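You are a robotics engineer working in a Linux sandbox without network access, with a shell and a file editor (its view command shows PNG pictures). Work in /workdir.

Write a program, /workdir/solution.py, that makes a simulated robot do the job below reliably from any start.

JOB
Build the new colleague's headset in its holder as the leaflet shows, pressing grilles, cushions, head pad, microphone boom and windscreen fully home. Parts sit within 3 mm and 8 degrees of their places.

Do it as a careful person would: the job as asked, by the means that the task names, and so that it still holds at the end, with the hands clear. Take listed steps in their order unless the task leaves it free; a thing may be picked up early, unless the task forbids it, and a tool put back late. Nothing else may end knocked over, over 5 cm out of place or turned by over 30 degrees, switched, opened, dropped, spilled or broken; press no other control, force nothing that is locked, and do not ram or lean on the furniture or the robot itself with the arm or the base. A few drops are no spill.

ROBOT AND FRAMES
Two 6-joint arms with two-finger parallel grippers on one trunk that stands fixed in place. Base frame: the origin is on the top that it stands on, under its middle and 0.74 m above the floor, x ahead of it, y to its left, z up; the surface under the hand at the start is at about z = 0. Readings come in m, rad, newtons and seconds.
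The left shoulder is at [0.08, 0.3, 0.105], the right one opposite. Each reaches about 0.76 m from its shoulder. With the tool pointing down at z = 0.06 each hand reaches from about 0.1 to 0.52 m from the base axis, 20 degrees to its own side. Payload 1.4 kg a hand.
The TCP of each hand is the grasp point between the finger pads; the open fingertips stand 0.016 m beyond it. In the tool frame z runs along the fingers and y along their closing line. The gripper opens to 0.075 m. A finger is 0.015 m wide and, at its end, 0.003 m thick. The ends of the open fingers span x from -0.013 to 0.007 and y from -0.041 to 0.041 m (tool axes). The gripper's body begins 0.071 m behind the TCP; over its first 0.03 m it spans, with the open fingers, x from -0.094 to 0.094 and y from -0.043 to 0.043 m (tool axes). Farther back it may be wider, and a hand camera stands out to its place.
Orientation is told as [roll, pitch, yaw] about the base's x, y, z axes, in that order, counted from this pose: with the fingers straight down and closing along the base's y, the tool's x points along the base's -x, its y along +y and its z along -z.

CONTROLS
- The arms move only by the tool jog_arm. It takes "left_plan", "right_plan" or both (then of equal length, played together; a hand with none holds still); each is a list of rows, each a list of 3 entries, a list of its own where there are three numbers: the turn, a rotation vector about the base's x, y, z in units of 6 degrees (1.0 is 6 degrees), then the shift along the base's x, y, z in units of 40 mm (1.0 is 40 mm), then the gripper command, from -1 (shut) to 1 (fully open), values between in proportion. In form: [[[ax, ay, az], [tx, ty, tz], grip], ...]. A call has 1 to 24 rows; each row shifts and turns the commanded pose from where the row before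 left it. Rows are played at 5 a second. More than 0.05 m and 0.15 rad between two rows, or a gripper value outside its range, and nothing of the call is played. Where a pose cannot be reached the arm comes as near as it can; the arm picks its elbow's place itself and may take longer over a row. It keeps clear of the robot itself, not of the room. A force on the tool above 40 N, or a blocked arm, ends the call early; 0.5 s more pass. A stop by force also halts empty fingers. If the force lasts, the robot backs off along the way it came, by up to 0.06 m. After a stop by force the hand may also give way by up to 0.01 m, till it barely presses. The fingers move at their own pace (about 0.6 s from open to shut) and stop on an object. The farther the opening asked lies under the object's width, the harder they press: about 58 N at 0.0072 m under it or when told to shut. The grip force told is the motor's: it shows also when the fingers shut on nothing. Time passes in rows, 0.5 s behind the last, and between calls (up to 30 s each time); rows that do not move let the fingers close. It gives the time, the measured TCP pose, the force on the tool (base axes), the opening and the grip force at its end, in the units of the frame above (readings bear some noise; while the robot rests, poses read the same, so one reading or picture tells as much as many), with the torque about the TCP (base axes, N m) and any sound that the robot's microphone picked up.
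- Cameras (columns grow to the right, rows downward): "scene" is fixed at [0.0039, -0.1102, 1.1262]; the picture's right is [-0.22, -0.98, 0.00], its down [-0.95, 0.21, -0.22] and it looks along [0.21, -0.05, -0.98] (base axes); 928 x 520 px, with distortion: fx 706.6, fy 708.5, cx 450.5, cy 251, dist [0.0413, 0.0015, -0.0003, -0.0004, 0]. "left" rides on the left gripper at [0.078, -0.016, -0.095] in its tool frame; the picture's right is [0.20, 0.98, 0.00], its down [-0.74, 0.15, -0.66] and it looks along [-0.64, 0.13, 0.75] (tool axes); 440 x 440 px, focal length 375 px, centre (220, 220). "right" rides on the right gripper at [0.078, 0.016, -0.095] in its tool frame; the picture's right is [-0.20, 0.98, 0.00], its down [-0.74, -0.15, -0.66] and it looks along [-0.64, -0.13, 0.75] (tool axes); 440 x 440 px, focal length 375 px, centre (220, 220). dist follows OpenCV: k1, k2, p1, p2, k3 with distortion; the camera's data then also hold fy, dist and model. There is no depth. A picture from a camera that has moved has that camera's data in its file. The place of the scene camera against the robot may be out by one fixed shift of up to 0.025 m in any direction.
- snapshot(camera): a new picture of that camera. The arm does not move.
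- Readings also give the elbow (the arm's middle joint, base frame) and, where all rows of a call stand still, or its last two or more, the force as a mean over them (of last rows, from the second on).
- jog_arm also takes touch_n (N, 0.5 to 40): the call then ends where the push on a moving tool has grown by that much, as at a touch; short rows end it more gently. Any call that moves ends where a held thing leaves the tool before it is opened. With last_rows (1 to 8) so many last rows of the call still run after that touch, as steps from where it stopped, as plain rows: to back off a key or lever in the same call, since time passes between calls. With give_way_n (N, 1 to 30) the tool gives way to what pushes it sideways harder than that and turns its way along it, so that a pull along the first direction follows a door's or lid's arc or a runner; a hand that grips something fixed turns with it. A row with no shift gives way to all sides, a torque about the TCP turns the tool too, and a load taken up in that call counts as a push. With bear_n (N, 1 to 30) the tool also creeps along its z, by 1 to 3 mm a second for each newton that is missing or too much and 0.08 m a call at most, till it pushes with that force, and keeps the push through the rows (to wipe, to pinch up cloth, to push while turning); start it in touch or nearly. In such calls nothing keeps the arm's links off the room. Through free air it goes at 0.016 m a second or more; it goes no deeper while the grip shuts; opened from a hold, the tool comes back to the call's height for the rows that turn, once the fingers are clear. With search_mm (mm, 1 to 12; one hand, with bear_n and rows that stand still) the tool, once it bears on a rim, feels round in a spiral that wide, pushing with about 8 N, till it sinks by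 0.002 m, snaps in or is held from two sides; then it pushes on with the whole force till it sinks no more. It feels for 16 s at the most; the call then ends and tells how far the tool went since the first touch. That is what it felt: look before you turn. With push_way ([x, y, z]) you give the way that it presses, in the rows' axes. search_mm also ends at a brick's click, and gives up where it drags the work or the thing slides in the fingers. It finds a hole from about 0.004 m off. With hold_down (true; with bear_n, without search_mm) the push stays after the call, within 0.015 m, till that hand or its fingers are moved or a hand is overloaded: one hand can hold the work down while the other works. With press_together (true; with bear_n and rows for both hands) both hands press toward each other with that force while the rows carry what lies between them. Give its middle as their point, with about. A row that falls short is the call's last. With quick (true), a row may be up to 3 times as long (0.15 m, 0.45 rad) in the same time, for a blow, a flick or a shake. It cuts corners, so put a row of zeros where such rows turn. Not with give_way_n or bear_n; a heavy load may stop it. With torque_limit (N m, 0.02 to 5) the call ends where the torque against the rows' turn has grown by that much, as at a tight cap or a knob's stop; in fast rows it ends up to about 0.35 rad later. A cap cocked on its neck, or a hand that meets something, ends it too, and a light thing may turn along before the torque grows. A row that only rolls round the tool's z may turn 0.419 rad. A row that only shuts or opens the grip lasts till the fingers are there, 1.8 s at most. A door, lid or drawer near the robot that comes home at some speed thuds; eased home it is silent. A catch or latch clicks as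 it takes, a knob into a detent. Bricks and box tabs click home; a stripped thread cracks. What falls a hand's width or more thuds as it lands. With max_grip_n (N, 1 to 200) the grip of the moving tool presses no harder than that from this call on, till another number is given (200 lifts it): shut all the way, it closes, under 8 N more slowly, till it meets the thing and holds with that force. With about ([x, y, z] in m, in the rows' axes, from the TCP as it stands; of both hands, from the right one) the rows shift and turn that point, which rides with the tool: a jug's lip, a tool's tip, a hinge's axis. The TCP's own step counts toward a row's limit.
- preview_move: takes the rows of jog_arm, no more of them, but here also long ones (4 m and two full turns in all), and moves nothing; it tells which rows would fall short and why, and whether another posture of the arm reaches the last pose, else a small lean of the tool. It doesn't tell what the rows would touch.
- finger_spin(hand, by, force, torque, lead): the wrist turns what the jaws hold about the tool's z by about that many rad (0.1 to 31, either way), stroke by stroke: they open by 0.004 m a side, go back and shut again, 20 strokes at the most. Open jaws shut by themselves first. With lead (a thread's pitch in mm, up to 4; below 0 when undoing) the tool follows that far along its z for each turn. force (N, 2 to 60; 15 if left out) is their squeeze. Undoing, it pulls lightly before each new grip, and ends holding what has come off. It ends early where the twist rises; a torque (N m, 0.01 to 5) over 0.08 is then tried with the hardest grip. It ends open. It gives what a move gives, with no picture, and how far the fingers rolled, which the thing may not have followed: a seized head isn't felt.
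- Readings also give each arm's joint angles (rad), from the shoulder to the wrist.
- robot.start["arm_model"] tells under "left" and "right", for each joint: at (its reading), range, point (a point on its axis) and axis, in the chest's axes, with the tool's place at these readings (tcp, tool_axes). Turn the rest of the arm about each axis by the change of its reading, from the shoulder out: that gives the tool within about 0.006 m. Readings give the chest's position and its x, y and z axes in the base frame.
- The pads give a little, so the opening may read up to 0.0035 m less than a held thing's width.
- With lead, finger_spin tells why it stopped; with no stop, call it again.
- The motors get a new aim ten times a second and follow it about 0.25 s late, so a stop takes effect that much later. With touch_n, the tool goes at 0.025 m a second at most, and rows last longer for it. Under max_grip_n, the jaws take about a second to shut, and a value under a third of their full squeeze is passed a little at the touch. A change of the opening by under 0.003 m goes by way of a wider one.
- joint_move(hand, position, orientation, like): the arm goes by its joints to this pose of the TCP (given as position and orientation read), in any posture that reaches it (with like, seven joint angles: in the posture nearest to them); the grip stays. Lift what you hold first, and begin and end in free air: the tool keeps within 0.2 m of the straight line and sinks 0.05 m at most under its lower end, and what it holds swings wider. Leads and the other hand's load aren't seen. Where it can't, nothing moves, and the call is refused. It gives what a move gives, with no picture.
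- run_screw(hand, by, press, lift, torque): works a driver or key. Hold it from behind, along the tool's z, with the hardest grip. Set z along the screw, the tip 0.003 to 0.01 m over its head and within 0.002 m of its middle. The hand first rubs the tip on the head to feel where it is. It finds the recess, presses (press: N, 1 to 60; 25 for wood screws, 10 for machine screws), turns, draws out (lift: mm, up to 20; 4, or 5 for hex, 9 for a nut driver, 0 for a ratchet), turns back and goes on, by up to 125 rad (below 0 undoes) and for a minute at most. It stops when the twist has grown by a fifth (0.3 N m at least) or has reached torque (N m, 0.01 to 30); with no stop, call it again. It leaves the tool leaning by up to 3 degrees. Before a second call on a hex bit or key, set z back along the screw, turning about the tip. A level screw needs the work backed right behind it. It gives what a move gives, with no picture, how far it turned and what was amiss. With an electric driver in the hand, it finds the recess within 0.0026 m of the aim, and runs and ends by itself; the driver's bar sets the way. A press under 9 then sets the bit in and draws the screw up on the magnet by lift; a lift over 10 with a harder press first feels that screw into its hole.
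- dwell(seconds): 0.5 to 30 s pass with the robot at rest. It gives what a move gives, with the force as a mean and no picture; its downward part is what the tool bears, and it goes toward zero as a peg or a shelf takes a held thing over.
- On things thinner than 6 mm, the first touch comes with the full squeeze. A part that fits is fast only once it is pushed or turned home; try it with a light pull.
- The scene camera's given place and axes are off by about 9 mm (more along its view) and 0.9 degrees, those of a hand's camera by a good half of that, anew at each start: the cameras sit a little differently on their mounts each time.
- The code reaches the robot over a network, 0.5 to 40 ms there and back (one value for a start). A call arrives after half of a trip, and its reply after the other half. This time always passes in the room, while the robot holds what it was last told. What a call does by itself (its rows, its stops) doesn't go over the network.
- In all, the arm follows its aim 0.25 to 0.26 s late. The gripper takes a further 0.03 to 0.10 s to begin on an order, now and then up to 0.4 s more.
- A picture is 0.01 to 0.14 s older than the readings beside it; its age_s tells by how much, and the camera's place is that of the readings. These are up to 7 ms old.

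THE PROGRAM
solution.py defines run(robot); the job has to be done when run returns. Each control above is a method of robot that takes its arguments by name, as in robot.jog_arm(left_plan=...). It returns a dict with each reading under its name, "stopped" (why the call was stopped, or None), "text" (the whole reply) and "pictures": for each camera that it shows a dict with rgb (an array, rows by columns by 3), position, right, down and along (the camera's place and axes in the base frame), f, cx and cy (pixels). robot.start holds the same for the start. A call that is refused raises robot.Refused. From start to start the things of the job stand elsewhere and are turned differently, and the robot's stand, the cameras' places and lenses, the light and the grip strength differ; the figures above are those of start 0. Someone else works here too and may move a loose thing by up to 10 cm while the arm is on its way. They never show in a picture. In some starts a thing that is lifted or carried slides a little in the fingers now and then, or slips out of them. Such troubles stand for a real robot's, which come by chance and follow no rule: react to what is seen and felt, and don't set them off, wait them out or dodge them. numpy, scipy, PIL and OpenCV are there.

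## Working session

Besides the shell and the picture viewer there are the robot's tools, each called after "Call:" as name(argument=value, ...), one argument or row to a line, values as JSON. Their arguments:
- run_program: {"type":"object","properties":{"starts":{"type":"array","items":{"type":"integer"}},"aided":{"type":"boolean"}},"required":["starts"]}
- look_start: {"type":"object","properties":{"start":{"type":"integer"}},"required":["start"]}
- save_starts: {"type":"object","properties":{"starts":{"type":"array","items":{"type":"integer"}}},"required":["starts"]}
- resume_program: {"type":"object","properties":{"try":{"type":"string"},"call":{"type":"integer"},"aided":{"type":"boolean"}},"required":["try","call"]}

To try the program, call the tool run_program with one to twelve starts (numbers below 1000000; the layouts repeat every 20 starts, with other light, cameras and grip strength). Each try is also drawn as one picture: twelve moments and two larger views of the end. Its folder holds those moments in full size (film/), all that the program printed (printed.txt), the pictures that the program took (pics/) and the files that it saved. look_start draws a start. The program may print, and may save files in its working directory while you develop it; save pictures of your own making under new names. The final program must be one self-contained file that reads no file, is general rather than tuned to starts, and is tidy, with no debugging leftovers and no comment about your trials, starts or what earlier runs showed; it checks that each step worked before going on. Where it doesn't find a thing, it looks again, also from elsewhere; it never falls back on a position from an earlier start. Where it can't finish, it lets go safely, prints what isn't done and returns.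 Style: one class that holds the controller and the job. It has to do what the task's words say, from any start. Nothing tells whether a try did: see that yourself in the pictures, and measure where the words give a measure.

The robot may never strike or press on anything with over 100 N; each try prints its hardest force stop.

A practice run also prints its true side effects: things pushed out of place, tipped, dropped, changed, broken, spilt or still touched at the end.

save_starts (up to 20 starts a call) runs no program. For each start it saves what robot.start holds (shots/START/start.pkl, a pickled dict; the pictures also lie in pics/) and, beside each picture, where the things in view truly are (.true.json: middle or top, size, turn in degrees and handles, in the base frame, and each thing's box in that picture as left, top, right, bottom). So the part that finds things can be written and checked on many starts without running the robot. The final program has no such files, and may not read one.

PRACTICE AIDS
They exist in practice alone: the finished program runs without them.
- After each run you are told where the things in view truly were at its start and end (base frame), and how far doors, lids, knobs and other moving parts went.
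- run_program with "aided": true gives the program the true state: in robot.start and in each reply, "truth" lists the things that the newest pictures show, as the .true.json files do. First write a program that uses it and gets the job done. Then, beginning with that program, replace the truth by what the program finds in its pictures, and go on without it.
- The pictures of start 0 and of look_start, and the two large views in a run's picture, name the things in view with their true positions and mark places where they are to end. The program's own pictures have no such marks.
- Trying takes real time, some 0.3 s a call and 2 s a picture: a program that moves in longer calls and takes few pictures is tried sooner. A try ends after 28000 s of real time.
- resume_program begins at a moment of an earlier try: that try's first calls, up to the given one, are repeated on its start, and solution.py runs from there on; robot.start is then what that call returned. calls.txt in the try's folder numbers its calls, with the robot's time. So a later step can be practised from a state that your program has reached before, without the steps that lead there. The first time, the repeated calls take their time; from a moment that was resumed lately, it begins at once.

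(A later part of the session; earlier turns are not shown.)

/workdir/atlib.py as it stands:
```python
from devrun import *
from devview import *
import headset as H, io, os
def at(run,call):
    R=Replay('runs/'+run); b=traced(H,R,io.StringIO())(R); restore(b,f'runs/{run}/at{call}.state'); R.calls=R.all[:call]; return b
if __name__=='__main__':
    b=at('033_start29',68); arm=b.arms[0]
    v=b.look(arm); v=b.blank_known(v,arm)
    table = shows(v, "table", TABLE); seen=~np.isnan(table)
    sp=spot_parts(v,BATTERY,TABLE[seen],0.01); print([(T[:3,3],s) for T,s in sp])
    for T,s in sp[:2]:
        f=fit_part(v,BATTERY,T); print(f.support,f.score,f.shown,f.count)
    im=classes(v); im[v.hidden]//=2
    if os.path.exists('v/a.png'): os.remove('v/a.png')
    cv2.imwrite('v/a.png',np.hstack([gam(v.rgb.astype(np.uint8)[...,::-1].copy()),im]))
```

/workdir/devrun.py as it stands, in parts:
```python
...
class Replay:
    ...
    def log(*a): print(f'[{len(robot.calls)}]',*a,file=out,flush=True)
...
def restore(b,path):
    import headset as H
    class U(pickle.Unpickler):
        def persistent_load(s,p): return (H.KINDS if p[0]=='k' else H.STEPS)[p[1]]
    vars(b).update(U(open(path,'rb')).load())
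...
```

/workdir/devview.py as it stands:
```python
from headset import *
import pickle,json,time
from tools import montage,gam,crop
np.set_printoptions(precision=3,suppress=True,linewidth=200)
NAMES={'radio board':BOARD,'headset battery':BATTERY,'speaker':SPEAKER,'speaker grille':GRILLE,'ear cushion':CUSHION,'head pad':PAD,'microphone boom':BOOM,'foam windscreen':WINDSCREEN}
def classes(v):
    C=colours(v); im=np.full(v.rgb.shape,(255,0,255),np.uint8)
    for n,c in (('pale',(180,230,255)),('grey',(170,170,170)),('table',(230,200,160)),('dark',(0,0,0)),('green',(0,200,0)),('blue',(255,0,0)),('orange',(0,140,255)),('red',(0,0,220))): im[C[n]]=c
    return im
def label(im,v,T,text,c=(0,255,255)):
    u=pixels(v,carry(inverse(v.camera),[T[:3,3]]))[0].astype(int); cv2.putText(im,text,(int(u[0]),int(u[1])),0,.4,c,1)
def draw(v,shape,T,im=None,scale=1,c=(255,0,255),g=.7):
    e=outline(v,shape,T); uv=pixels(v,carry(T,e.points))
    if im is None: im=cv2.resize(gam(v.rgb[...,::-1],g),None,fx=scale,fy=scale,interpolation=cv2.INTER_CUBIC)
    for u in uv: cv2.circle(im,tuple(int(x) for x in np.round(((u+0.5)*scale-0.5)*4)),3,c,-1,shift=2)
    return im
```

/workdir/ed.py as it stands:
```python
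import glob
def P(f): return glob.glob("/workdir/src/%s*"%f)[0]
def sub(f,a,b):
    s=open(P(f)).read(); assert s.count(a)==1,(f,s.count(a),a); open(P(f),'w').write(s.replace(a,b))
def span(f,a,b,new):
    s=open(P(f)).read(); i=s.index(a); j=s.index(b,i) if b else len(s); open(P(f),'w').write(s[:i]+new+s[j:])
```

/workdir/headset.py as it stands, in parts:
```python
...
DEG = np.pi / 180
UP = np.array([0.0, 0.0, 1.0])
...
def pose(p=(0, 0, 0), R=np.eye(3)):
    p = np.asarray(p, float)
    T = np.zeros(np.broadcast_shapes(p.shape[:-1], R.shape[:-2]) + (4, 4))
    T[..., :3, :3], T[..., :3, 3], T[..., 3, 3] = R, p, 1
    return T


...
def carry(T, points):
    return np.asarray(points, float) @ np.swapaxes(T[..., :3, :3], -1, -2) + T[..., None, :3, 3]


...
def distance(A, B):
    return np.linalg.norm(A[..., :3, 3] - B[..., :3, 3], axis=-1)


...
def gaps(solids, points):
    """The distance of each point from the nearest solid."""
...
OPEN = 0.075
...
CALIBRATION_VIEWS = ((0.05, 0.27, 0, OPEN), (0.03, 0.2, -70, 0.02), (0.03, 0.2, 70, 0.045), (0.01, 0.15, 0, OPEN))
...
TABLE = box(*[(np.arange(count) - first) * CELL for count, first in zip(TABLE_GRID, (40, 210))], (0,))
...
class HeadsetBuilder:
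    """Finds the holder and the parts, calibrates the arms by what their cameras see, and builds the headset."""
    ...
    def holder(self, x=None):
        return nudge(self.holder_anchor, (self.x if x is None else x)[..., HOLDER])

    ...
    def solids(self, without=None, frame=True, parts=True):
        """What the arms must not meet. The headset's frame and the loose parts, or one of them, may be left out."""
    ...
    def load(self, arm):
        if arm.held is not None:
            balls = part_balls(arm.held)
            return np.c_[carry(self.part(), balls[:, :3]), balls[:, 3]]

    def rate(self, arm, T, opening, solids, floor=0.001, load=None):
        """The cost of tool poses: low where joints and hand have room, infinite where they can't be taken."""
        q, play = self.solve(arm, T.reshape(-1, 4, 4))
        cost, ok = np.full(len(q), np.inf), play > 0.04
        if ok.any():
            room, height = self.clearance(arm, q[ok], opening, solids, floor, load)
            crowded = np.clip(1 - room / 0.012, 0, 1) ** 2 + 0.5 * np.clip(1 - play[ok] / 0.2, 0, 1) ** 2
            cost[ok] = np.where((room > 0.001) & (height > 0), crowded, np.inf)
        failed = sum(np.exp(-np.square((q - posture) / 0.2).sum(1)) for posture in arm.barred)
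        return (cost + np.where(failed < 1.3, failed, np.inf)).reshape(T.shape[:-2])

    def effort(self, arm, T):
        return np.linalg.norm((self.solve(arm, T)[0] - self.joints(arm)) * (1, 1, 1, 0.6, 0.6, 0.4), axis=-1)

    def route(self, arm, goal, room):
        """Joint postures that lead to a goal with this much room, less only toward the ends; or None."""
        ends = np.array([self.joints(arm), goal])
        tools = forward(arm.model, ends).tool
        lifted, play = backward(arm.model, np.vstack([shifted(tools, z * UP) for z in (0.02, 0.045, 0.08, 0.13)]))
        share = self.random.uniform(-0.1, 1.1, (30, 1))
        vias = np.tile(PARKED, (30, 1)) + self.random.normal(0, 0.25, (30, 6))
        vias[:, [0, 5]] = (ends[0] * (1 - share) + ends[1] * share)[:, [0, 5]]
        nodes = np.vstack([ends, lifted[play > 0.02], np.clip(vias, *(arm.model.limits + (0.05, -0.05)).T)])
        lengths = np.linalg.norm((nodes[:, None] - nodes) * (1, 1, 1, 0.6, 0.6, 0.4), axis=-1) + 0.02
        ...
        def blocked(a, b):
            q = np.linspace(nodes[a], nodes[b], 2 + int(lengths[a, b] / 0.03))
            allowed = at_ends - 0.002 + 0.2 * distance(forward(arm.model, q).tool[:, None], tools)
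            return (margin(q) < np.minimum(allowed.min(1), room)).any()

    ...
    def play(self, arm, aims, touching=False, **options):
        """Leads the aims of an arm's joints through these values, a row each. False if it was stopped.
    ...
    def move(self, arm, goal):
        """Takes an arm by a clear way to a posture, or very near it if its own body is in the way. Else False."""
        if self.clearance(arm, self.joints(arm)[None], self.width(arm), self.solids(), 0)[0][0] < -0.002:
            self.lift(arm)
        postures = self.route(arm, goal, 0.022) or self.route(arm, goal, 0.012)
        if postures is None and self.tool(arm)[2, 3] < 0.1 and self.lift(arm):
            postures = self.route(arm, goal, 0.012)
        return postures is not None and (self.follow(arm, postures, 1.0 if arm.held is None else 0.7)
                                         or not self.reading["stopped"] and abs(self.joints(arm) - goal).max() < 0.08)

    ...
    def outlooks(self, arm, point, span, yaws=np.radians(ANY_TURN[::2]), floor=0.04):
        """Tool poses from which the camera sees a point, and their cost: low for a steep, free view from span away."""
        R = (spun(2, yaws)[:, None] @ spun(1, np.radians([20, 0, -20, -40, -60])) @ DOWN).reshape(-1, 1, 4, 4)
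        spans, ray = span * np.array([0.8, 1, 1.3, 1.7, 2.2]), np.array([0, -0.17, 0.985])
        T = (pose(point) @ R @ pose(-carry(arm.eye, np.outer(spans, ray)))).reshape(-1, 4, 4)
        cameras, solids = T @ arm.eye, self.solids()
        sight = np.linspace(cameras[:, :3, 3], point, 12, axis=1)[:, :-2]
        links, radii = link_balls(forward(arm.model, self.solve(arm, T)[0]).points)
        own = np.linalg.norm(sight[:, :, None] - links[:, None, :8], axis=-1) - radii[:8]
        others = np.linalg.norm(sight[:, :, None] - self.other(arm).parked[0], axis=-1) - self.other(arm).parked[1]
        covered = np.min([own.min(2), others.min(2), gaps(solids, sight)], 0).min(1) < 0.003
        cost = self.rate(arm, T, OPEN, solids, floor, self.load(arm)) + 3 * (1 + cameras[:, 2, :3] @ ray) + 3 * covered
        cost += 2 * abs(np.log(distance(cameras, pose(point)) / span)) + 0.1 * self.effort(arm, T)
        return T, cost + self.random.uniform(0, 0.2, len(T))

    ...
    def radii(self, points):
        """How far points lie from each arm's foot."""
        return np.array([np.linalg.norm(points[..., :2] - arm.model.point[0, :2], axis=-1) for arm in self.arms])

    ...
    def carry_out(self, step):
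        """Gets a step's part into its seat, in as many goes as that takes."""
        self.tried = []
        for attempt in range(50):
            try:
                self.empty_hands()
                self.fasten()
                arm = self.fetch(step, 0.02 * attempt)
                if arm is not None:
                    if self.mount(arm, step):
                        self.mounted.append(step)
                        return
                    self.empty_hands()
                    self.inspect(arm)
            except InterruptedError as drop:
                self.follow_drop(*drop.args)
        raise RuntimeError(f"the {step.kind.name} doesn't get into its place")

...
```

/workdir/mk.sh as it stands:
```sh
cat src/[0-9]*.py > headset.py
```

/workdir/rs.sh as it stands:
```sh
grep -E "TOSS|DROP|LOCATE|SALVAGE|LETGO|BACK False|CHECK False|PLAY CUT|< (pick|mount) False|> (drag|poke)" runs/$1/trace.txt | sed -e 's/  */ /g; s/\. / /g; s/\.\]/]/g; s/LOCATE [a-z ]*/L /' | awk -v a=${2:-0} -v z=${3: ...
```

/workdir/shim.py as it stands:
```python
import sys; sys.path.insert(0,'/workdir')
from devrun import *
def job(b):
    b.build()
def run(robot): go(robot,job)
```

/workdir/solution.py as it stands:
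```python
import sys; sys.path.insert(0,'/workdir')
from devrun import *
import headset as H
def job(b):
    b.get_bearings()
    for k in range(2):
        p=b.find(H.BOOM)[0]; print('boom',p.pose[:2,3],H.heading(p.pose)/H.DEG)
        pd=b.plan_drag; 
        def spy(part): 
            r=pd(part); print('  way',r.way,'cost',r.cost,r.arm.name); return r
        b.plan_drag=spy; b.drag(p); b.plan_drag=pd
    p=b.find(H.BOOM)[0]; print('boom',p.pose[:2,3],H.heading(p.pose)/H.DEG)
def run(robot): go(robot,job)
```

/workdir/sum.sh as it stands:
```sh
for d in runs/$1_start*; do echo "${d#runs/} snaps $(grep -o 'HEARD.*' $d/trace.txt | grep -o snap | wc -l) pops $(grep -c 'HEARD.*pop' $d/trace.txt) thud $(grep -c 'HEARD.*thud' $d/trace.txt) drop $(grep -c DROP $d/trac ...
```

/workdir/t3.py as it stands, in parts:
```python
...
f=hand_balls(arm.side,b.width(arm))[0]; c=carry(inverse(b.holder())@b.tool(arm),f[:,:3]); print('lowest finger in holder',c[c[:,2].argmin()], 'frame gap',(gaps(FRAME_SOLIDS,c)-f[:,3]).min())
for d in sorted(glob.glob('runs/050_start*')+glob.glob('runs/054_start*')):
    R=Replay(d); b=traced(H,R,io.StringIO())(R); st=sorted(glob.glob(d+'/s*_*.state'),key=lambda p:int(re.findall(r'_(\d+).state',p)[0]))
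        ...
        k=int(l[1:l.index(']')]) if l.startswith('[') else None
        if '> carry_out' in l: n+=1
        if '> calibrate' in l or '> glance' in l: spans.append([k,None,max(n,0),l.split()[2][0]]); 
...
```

```bash
cd /workdir; cp headset.py headset055.py; python3 - <<'E'
from ed import *
sub('4','''    def rate(self, arm, T, opening, solids, floor=0.001, load=None):
        """The cost of tool poses: low where joints and hand have room, infinite where they can't be taken."""''','''    def rate(self, arm, T, opening, solids, floor=0.001, load=None, margin=0.0):
        """The cost of tool poses: low where joints and hand have room, infinite where they can't be taken.
        margin: the room that must be left in any case."""''')
sub('4','''            crowded = np.clip(1 - room / 0.012, 0, 1) ** 2 + 0.5 * np.clip(1 - play[ok] / 0.2, 0, 1) ** 2
''','''            room -= margin
            crowded = np.clip(1 - room / 0.012, 0, 1) ** 2 + 0.5 * np.clip(1 - play[ok] / 0.2, 0, 1) ** 2
''')
sub('4','''    def route(self, arm, goal, room):
        """Joint postures that lead to a goal with this much room, less only toward the ends; or None."""''','''    def route(self, arm, goal, room, slope=0.2):
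        """Joint postures that lead to a goal with this much room; or None. From tight ends it grows by this slope."""''')
sub('4','at_ends - 0.002 + 0.2 * distance','at_ends - 0.002 + slope * distance')
sub('4','postures = self.route(arm, goal, 0.022) or self.route(arm, goal, 0.012)','postures = self.route(arm, goal, 0.022, 0.5) or self.route(arm, goal, 0.022) or self.route(arm, goal, 0.012)')
sub('5','''        cost = self.rate(arm, T, OPEN, solids, floor, self.load(arm)) + 3 * (1 + cameras[:, 2, :3] @ ray) + 3 * covered
        cost += 2 * abs(np.log(distance(cameras, pose(point)) / span)) + 0.1 * self.effort(arm, T)''','''        cost = self.rate(arm, T, OPEN, solids, floor, self.load(arm), 0.014) + 3 * (1 + cameras[:, 2, :3] @ ray)
        cost += 3 * covered + 2 * abs(np.log(distance(cameras, pose(point)) / span)) + 0.1 * self.effort(arm, T)''')
sub('7','for attempt in range(50):','for attempt in range(36):')
E
sh mk.sh; awk 'length>120' headset.py; cat > t4.py <<'E'
from atlib import *
from headset import *
import headset055 as O, glob,re,time
for d in ('050_start81','050_start83','050_start95','054_start109','050_start94'):
    d='runs/'+d; R=Replay(d); st=sorted(glob.glob(d+'/s*_*.state'),key=lambda p:int(re.findall(r'_(\d+).state',p)[0]))
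    b=H.HeadsetBuilder(R); restore(b,st[0]); 
    for a in b.arms: a.held=None
    o=O.HeadsetBuilder(R); vars(o).update(vars(b)); rng=np.random.default_rng(0); res=[]
    pts=TABLE[(b.radii(TABLE).min(0)<0.75)&(TABLE[:,0]>-0.05)&(gaps(b.solids(),TABLE+.01*UP)>0.02)]
    for p in pts[rng.choice(len(pts),40)]:
        res.append([min(x.outlooks(a,p,0.2)[1].min() for a in b.arms) for x in (o,b)])
    res=np.array(res); print(d,'inf',np.isinf(res).sum(0),'mean',res[np.isfinite(res).all(1)].mean(0),'worst rise',np.sort(np.nan_to_num(res[:,1]-res[:,0]))[-3:])
    for arm in b.arms:
        radial = np.arctan2(*(b.holder()[:2, 3] - arm.model.point[0, :2])[::-1]); out=[]
        for x, span, roll, g in CALIBRATION_VIEWS:
            point, yaws = carry(b.holder(), [(x, 0, 0.04)])[0], radial + np.radians([-20, 0, 20]) + roll * DEG
            for y in (o,b):
                T,c=y.outlooks(arm,point,span,yaws); out.append('%.2f/%.1f'%(distance(T[c.argmin()]@arm.eye,pose(point)),c.min()))
        print('  ',arm.name,out)
E
time python3 t4.py
```

```text
runs/050_start81 inf [0 0] mean [0.985 1.022] worst rise [0.152 0.545 1.118]
   left ['0.27/1.2', '0.27/1.2', '0.20/1.6', '0.20/1.7', '0.20/1.6', '0.20/1.6', '0.19/1.8', '0.19/1.8']
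   right ['0.27/1.0', '0.27/1.0', '0.20/0.4', '0.20/0.4', '0.20/0.4', '0.20/0.4', '0.15/1.0', '0.19/1.2']
runs/050_start83 inf [0 0] mean [1.095 1.147] worst rise [0.402 0.49  1.339]
   left ['0.27/1.4', '0.27/1.4', '0.20/5.3', '0.20/6.0', '0.26/3.0', '0.26/3.2', '0.19/2.0', '0.19/1.9']
   right ['0.22/1.1', '0.22/1.1', '0.20/0.3', '0.20/0.4', '0.20/0.3', '0.20/0.2', '0.15/0.9', '0.19/1.0']
runs/050_start95 inf [0 0] mean [1.171 1.224] worst rise [0.213 0.261 1.382]
   left ['0.27/1.4', '0.27/1.4', '0.26/3.0', '0.26/2.8', '0.20/5.7', '0.16/inf', '0.19/2.1', '0.19/2.0']
   right ['0.27/0.8', '0.27/0.8', '0.20/0.3', '0.20/0.3', '0.20/0.2', '0.20/0.2', '0.15/0.9', '0.19/1.1']
runs/054_start109 inf [1 1] mean [0.841 0.887] worst rise [0.134 0.219 1.386]
   left ['0.22/1.0', '0.22/1.0', '0.20/0.2', '0.20/0.2', '0.20/0.2', '0.20/0.3', '0.15/0.9', '0.19/1.0']
   right ['0.27/1.4', '0.27/1.4', '0.26/2.9', '0.26/3.5', '0.26/3.0', '0.20/6.2', '0.19/1.9', '0.19/2.0']
runs/050_start94 inf [0 0] mean [1.164 1.189] worst rise [0.115 0.127 0.388]
   left ['0.27/1.3', '0.27/1.3', '0.16/0.9', '0.20/1.5', '0.16/1.3', '0.20/1.5', '0.19/1.9', '0.19/1.9']
   right ['0.22/1.1', '0.22/1.1', '0.20/0.2', '0.20/0.3', '0.20/0.4', '0.20/0.4', '0.15/0.9', '0.19/1.0']/workdir/t4.py:12: RuntimeWarning: invalid value encountered in subtract
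  res=np.array(res); print(d,'inf',np.isinf(res).sum(0),'mean',res[np.isfinite(res).all(1)].mean(0),'worst rise',np.sort(np.nan_to_num(res[:,1]-res[:,0]))[-3:])

real	0m18.543s
user	0m18.187s
sys	0m1.288s
```

```bash
cd /workdir; cp shim.py solution.py; cp headset.py headset056.py
```

```text
(no output)
```

Call:
run_program(
  starts=[112,113,114,115,116,117,118,119,124,125],
)

```text
start 112: the program ran to its end; ended at 716 s after 592 calls; force stops 0; side effects: none; picture: runs/056_start112/film.png
truly, at the start (base frame, m): radio board middle [0.136, -0.11, 0.006], turned 172.0 degrees; headset battery middle [0.254, -0.339, 0.006], turned 32.0 degrees; speaker middle [0.247, 0.148, 0.006], turned 19.0 degrees; speaker middle [0.401, -0.434, 0.006], turned 97.0 degrees; speaker grille middle [0.131, 0.007, 0.005], turned -69.0 degrees; ear cushion middle [0.24, 0.253, 0.013], turned 7.0 degrees; speaker grille middle [0.067, -0.498, 0.005], turned -116.0 degrees; ear cushion middle [0.291, -0.616, 0.013], turned -164.0 degrees; head pad middle [0.205, -0.4, 0.012], turned -58.0 degrees; microphone boom middle [0.466, 0.106, 0.006], turned 2.0 degrees; foam windscreen middle [0.443, -0.597, 0.011], turned -26.0 degrees; headset frame middle [0.334, -0.2, 0.041], turned -90.0 degrees; leaflet middle [0.577, -0.204, 0.133], turned -88.0 degrees
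truly, at the end (base frame, m): speaker grille middle [0.281, -0.15, 0.055], turned -80.0 degrees; ear cushion middle [0.281, -0.15, 0.057], turned 157.0 degrees; speaker grille middle [0.281, -0.25, 0.055], turned -99.0 degrees; ear cushion middle [0.281, -0.25, 0.057], turned -74.0 degrees; head pad middle [0.429, -0.201, 0.044], turned -91.0 degrees; microphone boom middle [0.184, -0.149, 0.036], turned -91.0 degrees; foam windscreen middle [0.123, -0.149, 0.035], turned -91.0 degrees; headset frame middle [0.335, -0.2, 0.041], turned -90.0 degrees
cpu 66

start 113: the program ran to its end; ended at 942 s after 745 calls; force stops 0; side effects: none; picture: runs/056_start113/film.png
truly, at the start (base frame, m): radio board middle [0.123, 0.167, 0.006], turned 170.0 degrees; headset battery middle [0.29, -0.277, 0.006], turned 115.0 degrees; speaker middle [0.232, -0.185, 0.006], turned -106.0 degrees; speaker middle [0.49, -0.293, 0.006], turned -8.0 degrees; speaker grille middle [0.104, -0.091, 0.005], turned 126.0 degrees; ear cushion middle [0.261, 0.023, 0.013], turned -79.0 degrees; speaker grille middle [0.379, -0.416, 0.005], turned -8.0 degrees; ear cushion middle [0.52, -0.556, 0.013], turned -25.0 degrees; head pad middle [0.552, -0.432, 0.012], turned 134.0 degrees; microphone boom middle [0.086, 0.09, 0.006], turned 58.0 degrees; foam windscreen middle [0.676, -0.285, 0.011], turned 84.0 degrees; headset frame middle [0.378, -0.117, 0.041], turned -45.0 degrees; leaflet middle [0.489, 0.102, 0.133], turned -45.0 degrees
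truly, at the end (base frame, m): speaker grille middle [0.305, -0.119, 0.055], turned 55.0 degrees; ear cushion middle [0.375, -0.191, 0.057], turned -72.0 degrees; ear cushion middle [0.305, -0.119, 0.057], turned 131.0 degrees; head pad middle [0.445, -0.052, 0.044], turned -46.0 degrees; microphone boom middle [0.235, -0.187, 0.037], turned -47.0 degrees; foam windscreen middle [0.19, -0.229, 0.037], turned -46.0 degrees; headset frame middle [0.379, -0.117, 0.041], turned -46.0 degrees
cpu 102

start 114: the program ran to its end; ended at 910 s after 715 calls; force stops 0; side effects: none; picture: runs/056_start114/film.png
truly, at the start (base frame, m): radio board middle [0.117, 0.016, 0.006], turned 38.0 degrees; headset battery middle [0.176, -0.152, 0.006], turned -87.0 degrees; speaker middle [0.088, -0.053, 0.006], turned 51.0 degrees; speaker middle [0.686, -0.154, 0.006], turned -3.0 degrees; speaker grille middle [0.233, 0.213, 0.005], turned 12.0 degrees; ear cushion middle [0.164, 0.133, 0.013], turned 56.0 degrees; speaker grille middle [0.425, -0.243, 0.005], turned 60.0 degrees; ear cushion middle [0.482, -0.155, 0.013], turned 180.0 degrees; head pad middle [0.134, -0.124, 0.012], turned -148.0 degrees; microphone boom middle [0.058, 0.132, 0.006], turned 56.0 degrees; foam windscreen middle [0.536, -0.381, 0.011], turned 82.0 degrees; headset frame middle [0.307, -0.046, 0.041], turned -45.0 degrees; leaflet middle [0.536, 0.066, 0.133], turned -47.0 degrees
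truly, at the end (base frame, m): speaker grille middle [0.234, -0.049, 0.055], turned 15.0 degrees; ear cushion middle [0.305, -0.12, 0.057], turned 79.0 degrees; speaker grille middle [0.305, -0.12, 0.055], turned 105.0 degrees; ear cushion middle [0.234, -0.049, 0.057], turned -104.0 degrees; head pad middle [0.374, 0.02, 0.044], turned -45.0 degrees; microphone boom middle [0.165, -0.118, 0.036], turned -45.0 degrees; foam windscreen middle [0.122, -0.161, 0.036], turned -46.0 degrees
cpu 88

start 115: the program ran to its end; ended at 1483 s after 996 calls; force stops 0; side effects: none; picture: runs/056_start115/film.png
truly, at the start (base frame, m): radio board middle [0.423, -0.006, 0.006], turned 64.0 degrees; headset battery middle [0.209, -0.384, 0.006], turned 75.0 degrees; speaker middle [0.264, -0.027, 0.006], turned -60.0 degrees; speaker middle [0.261, -0.481, 0.006], turned 149.0 degrees; speaker grille middle [0.168, -0.008, 0.005], turned -71.0 degrees; ear cushion middle [0.469, 0.169, 0.013], turned 4.0 degrees; speaker grille middle [0.328, -0.688, 0.005], turned -48.0 degrees; ear cushion middle [0.394, -0.451, 0.013], turned -56.0 degrees; head pad middle [0.318, -0.566, 0.012], turned -120.0 degrees; microphone boom middle [0.344, 0.11, 0.006], turned 25.0 degrees; foam windscreen middle [0.457, -0.575, 0.011], turned -27.0 degrees; headset frame middle [0.334, -0.2, 0.041], turned -90.0 degrees
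truly, at the end (base frame, m): speaker grille middle [0.281, -0.15, 0.055], turned -70.0 degrees; ear cushion middle [0.281, -0.25, 0.057], turned -47.0 degrees; ear cushion middle [0.281, -0.15, 0.057], turned -53.0 degrees; microphone boom middle [0.183, -0.151, 0.037], turned -89.0 degrees; foam windscreen middle [0.122, -0.152, 0.037], turned -89.0 degrees; headset frame middle [0.335, -0.2, 0.041], turned -90.0 degrees
cpu 139

start 116: the program ran to its end; ended at 954 s after 686 calls; force stops 0; side effects: none; picture: runs/056_start116/film.png
truly, at the start (base frame, m): radio board middle [0.158, -0.244, 0.006], turned -88.0 degrees; headset battery middle [0.2, -0.293, 0.006], turned -145.0 degrees; speaker middle [0.03, -0.471, 0.006], turned 110.0 degrees; speaker grille middle [0.214, 0.165, 0.005], turned 19.0 degrees; ear cushion middle [0.162, -0.037, 0.013], turned -17.0 degrees; speaker grille middle [0.268, -0.427, 0.005], turned 15.0 degrees; ear cushion middle [0.133, -0.619, 0.013], turned 46.0 degrees; head pad middle [0.462, -0.517, 0.012], turned -18.0 degrees; microphone boom middle [0.256, 0.035, 0.006], turned 32.0 degrees
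truly, at the end (base frame, m): speaker grille middle [0.281, -0.25, 0.055], turned 70.0 degrees; ear cushion middle [0.281, -0.15, 0.057], turned -15.0 degrees; ear cushion middle [0.281, -0.25, 0.057], turned 55.0 degrees; head pad middle [0.429, -0.201, 0.044], turned -91.0 degrees; microphone boom middle [0.183, -0.149, 0.036], turned -91.0 degrees; foam windscreen middle [0.122, -0.149, 0.034], turned -91.0 degrees; headset frame middle [0.335, -0.2, 0.041], turned -90.0 degrees
cpu 129

start 117: the program ran to its end; ended at 914 s after 696 calls; force stops 0; side effects: none; picture: runs/056_start117/film.png
truly, at the start (base frame, m): radio board middle [0.299, 0.155, 0.006], turned 4.0 degrees; headset battery middle [0.302, -0.228, 0.006], turned 123.0 degrees; speaker middle [0.167, -0.093, 0.006], turned 106.0 degrees; speaker middle [0.564, -0.213, 0.006], turned 143.0 degrees; speaker grille middle [0.233, 0.184, 0.005], turned 78.0 degrees; ear cushion middle [0.252, 0.077, 0.013], turned 29.0 degrees; speaker grille middle [0.457, -0.317, 0.005], turned -86.0 degrees; ear cushion middle [0.772, -0.278, 0.013], turned 35.0 degrees; head pad middle [0.368, -0.538, 0.012], turned 25.0 degrees; microphone boom middle [0.17, 0.011, 0.006], turned 45.0 degrees; foam windscreen middle [0.66, -0.424, 0.011], turned 37.0 degrees; headset frame middle [0.378, -0.117, 0.041], turned -45.0 degrees; leaflet middle [0.558, 0.063, 0.133], turned -45.0 degrees
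truly, at the end (base frame, m): speaker grille middle [0.305, -0.119, 0.055], turned 85.0 degrees; ear cushion middle [0.305, -0.119, 0.057], turned 65.0 degrees; speaker grille middle [0.375, -0.19, 0.055], turned -45.0 degrees; ear cushion middle [0.375, -0.19, 0.057], turned 134.0 degrees; head pad middle [0.445, -0.051, 0.044], turned -45.0 degrees; microphone boom middle [0.235, -0.188, 0.037], turned -46.0 degrees; foam windscreen middle [0.192, -0.23, 0.036], turned -46.0 degrees; headset frame middle [0.379, -0.117, 0.041], turned -45.0 degrees
cpu 75

start 118: the program ran to its end; ended at 817 s after 660 calls; force stops 0; side effects: none; picture: runs/056_start118/film.png
truly, at the start (base frame, m): radio board middle [0.353, 0.016, 0.006], turned 128.0 degrees; headset battery middle [0.255, -0.457, 0.006], turned -43.0 degrees; speaker middle [0.42, 0.016, 0.006], turned 30.0 degrees; speaker middle [0.183, -0.363, 0.006], turned -168.0 degrees; speaker grille middle [0.133, 0.118, 0.005], turned -68.0 degrees; ear cushion middle [0.329, 0.268, 0.013], turned 176.0 degrees; speaker grille middle [0.074, -0.479, 0.005], turned 174.0 degrees; ear cushion middle [0.288, -0.648, 0.013], turned 18.0 degrees; head pad middle [0.209, -0.533, 0.012], turned -113.0 degrees; microphone boom middle [0.255, -0.001, 0.006], turned 0.0 degrees; foam windscreen middle [0.424, -0.605, 0.011], turned 10.0 degrees; headset frame middle [0.334, -0.2, 0.041], turned -90.0 degrees
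truly, at the end (base frame, m): speaker grille middle [0.28, -0.25, 0.055], turned -80.0 degrees; ear cushion middle [0.281, -0.15, 0.057], turned 147.0 degrees; speaker grille middle [0.281, -0.15, 0.055], turned -111.0 degrees; ear cushion middle [0.28, -0.25, 0.057], turned 67.0 degrees; head pad middle [0.428, -0.202, 0.044], turned -91.0 degrees; microphone boom middle [0.183, -0.148, 0.036], turned -92.0 degrees; foam windscreen middle [0.122, -0.146, 0.035], turned -92.0 degrees; headset frame middle [0.335, -0.201, 0.041], turned -91.0 degrees
cpu 76

start 119: the program ran to its end; ended at 724 s after 610 calls; force stops 0; side effects: none; picture: runs/056_start119/film.png
truly, at the start (base frame, m): radio board middle [0.146, 0.231, 0.006], turned -84.0 degrees; headset battery middle [0.268, -0.46, 0.006], turned 116.0 degrees; speaker middle [0.27, 0.141, 0.006], turned 167.0 degrees; speaker middle [0.498, -0.605, 0.006], turned 105.0 degrees; speaker grille middle [0.061, -0.16, 0.005], turned -114.0 degrees; ear cushion middle [0.237, -0.023, 0.013], turned 179.0 degrees; speaker grille middle [0.226, -0.599, 0.005], turned -33.0 degrees; ear cushion middle [0.124, -0.503, 0.013], turned 43.0 degrees; head pad middle [0.267, -0.392, 0.012], turned 7.0 degrees; microphone boom middle [0.388, 0.092, 0.006], turned -3.0 degrees; foam windscreen middle [0.357, -0.466, 0.011], turned 1.0 degrees; headset frame middle [0.284, -0.2, 0.041], turned -90.0 degrees
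truly, at the end (base frame, m): speaker grille middle [0.231, -0.15, 0.055], turned -70.0 degrees; ear cushion middle [0.231, -0.25, 0.057], turned 170.0 degrees; speaker grille middle [0.231, -0.25, 0.055], turned -59.0 degrees; ear cushion middle [0.231, -0.15, 0.057], turned 65.0 degrees; head pad middle [0.379, -0.2, 0.044], turned -91.0 degrees; microphone boom middle [0.134, -0.151, 0.037], turned -89.0 degrees; foam windscreen middle [0.073, -0.152, 0.038], turned -89.0 degrees; headset frame middle [0.285, -0.2, 0.041], turned -90.0 degrees
cpu 68

start 124: the program ran to its end; ended at 653 s after 543 calls; force stops 0; side effects: none; picture: runs/056_start124/film.png
truly, at the start (base frame, m): radio board middle [0.117, 0.174, 0.006], turned -33.0 degrees; headset battery middle [0.133, -0.356, 0.006], turned 68.0 degrees; speaker middle [0.214, 0.065, 0.006], turned -63.0 degrees; speaker middle [0.248, -0.306, 0.006], turned 33.0 degrees; speaker grille middle [0.353, 0.169, 0.005], turned -104.0 degrees; ear cushion middle [0.1, -0.012, 0.013], turned 13.0 degrees; speaker grille middle [0.177, -0.182, 0.005], turned 36.0 degrees; ear cushion middle [0.284, -0.51, 0.013], turned 104.0 degrees; head pad middle [0.401, -0.375, 0.012], turned 122.0 degrees; microphone boom middle [0.296, 0.275, 0.006], turned -32.0 degrees; foam windscreen middle [0.253, -0.439, 0.011], turned 3.0 degrees; headset frame middle [0.334, -0.1, 0.041], turned -90.0 degrees; leaflet middle [0.589, -0.1, 0.133], turned -90.0 degrees
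truly, at the end (base frame, m): speaker grille middle [0.28, -0.15, 0.055], turned 139.0 degrees; ear cushion middle [0.281, -0.05, 0.057], turned -15.0 degrees; speaker grille middle [0.281, -0.05, 0.055], turned 89.0 degrees; ear cushion middle [0.28, -0.15, 0.057], turned 74.0 degrees; head pad middle [0.428, -0.101, 0.044], turned -90.0 degrees; microphone boom middle [0.184, -0.049, 0.036], turned -91.0 degrees; foam windscreen middle [0.122, -0.049, 0.035], turned -90.0 degrees; headset frame middle [0.335, -0.1, 0.041], turned -90.0 degrees
cpu 54

start 125: the program ran to its end; ended at 1052 s after 798 calls; force stops 0; side effects: none; picture: runs/056_start125/film.png
truly, at the start (base frame, m): radio board middle [0.762, 0.395, 0.006], turned -150.0 degrees; headset battery middle [0.132, 0.162, 0.006], turned 72.0 degrees; speaker middle [0.787, 0.318, 0.006], turned -172.0 degrees; speaker middle [0.179, 0.138, 0.006], turned 33.0 degrees; speaker grille middle [0.232, 0.226, 0.005], turned 148.0 degrees; ear cushion middle [0.433, 0.346, 0.013], turned 69.0 degrees; speaker grille middle [0.194, 0.043, 0.005], turned 152.0 degrees; ear cushion middle [-0.026, -0.135, 0.013], turned -147.0 degrees; head pad middle [0.164, -0.054, 0.012], turned 165.0 degrees; microphone boom middle [0.604, 0.237, 0.006], turned -37.0 degrees; foam windscreen middle [0.161, -0.229, 0.011], turned -70.0 degrees; headset frame middle [0.378, 0.117, 0.041], turned -135.0 degrees; leaflet middle [0.558, -0.063, 0.133], turned -135.0 degrees
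truly, at the end (base frame, m): speaker grille middle [0.303, 0.121, 0.055], turned 173.0 degrees; ear cushion middle [0.376, 0.19, 0.057], turned 21.0 degrees; speaker grille middle [0.376, 0.19, 0.055], turned -176.0 degrees; ear cushion middle [0.303, 0.121, 0.057], turned -155.0 degrees; head pad middle [0.441, 0.048, 0.044], turned -137.0 degrees; microphone boom middle [0.309, 0.261, 0.038], turned -136.0 degrees; foam windscreen middle [0.267, 0.305, 0.038], turned -136.0 degrees; headset frame middle [0.377, 0.116, 0.041], turned -137.0 degrees
cpu 129
```

```bash
cd /workdir; sh sum.sh 056; sed -i "s#glob.glob('runs/050_start\*')+glob.glob('runs/054_start\*')#glob.glob('runs/056_start*')#" t3.py; python3 t3.py | tail -10; for s in 115 116 125; do echo == $s; grep -E "> (drag|carry_out|put_down|poke|salvage|search)|< (pick|mount) False|CUT|REFUSED|DROP" runs/056_start$s/trace.txt | sed -e 's/  */ /g; s/> carry_out/C/' | cut -c1-60 | tr '\n' ';' | cut -c1-1800; echo; done
```

```text
056_start112 snaps 7 pops 0 thud 0 drop 0 fails 1 glances 13 refused 0 calls 592
056_start113 snaps 7 pops 0 thud 0 drop 0 fails 1 glances 16 refused 0 calls 745
056_start114 snaps 7 pops 0 thud 0 drop 0 fails 0 glances 15 refused 0 calls 715
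056_start115 snaps 7 pops 0 thud 0 drop 0 fails 2 glances 65 refused 0 calls 996
056_start116 snaps 7 pops 0 thud 0 drop 0 fails 0 glances 33 refused 0 calls 686
056_start117 snaps 7 pops 0 thud 0 drop 0 fails 0 glances 19 refused 0 calls 696
056_start118 snaps 7 pops 0 thud 0 drop 3 fails 3 glances 7 refused 0 calls 660
056_start119 snaps 7 pops 0 thud 0 drop 0 fails 0 glances 8 refused 0 calls 610
056_start124 snaps 7 pops 0 thud 0 drop 0 fails 0 glances 6 refused 0 calls 543
056_start125 snaps 7 pops 0 thud 0 drop 0 fails 1 glances 23 refused 0 calls 798
056_start112 20 
056_start113 24 
056_start114 23 
056_start115 72 
056_start116 41 
056_start117 27 
056_start118 14 
056_start119 15 
056_start124 14 
056_start125 31 
== 115
[19] C radio board;[74] < mount False;[74] > put_down right;[108] < mount False;[108] > put_down right;[156] C battery;[195] C speaker;[230] C speaker;[233] > search ;[237] > search ;[241] > search ;[257] > search ;[269] > search ;[300] C grille;[334] C grille;[340] > search ;[358] > search ;[371] > search ;[390] > search ;[411] > search ;[426] > search ;[441] > search ;[458] > search ;[469] > search ;[485] > search ;[501] > search ;[518] > search ;[530] > search ;[548] > search ;[565] > search ;[576] > search ;[596] > search ;[609] > search ;[628] > search ;[678] C cushion;[710] C cushion;[731] > put_down left;[781] C head pad;[825] C microphone boom;[902] C windscreen;

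== 116
[19] C radio board;[22] > drag radio board;[77] C battery;[77] > drag battery;[95] PLAY CUT None [('right hand out of reach, approached as;[129] C speaker;[129] > search ;[133] > search ;[139] > search ;[143] > search ;[214] C speaker;[214] > search ;[222] > search ;[227] > search ;[231] > search ;[235] > search ;[239] > search ;[246] > search ;[250] > search ;[255] > search ;[261] > search ;[269] > search ;[273] > search ;[287] > search ;[292] > search ;[296] > search ;[300] > search ;[308] > search ;[313] > search ;[318] > search ;[322] > search ;[327] > search ;[333] > search ;[381] C grille;[413] C grille;[467] C cushion;[507] C cushion;[542] C head pad;[589] C microphone boom;[636] C windscreen;

== 125
[19] C radio board;[26] > drag radio board;[66] > put_down left;[114] C battery;[114] > search ;[118] > search ;[138] > search ;[143] > search ;[147] > search ;[151] > search ;[156] > search ;[162] > search ;[166] > search ;[170] > search ;[177] > search ;[182] > search ;[190] > search ;[198] > search ;[263] C speaker;[292] C speaker;[292] > drag speaker;[306] > drag speaker;[331] < pick False;[357] > put_down left;[403] C grille;[435] C grille;[474] C cushion;[513] C cushion;[573] C head pad;[591] > put_down right;[657] C microphone boom;[704] C windscreen;[704] > drag windscreen;[741] > put_down right;
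```

```bash
cd /workdir && sh mk.sh && cmp headset.py headset056.py && cp solution.py solution_shim_backup.py && cp headset.py solution.py && wc solution.py && python3 -c "import ast;ast.parse(open('solution.py').read());print('ok')" && grep -n "open(\|pickle\|truth\|import " solution.py | head -30
```

```text
  2090  14551 116953 solution.py
ok
2:import re
3:from types import SimpleNamespace as Record
5:import cv2
6:import numpy as np
7:from scipy.ndimage import grey_opening
8:from scipy.sparse.csgraph import dijkstra
9:from scipy.spatial.transform import Rotation
```

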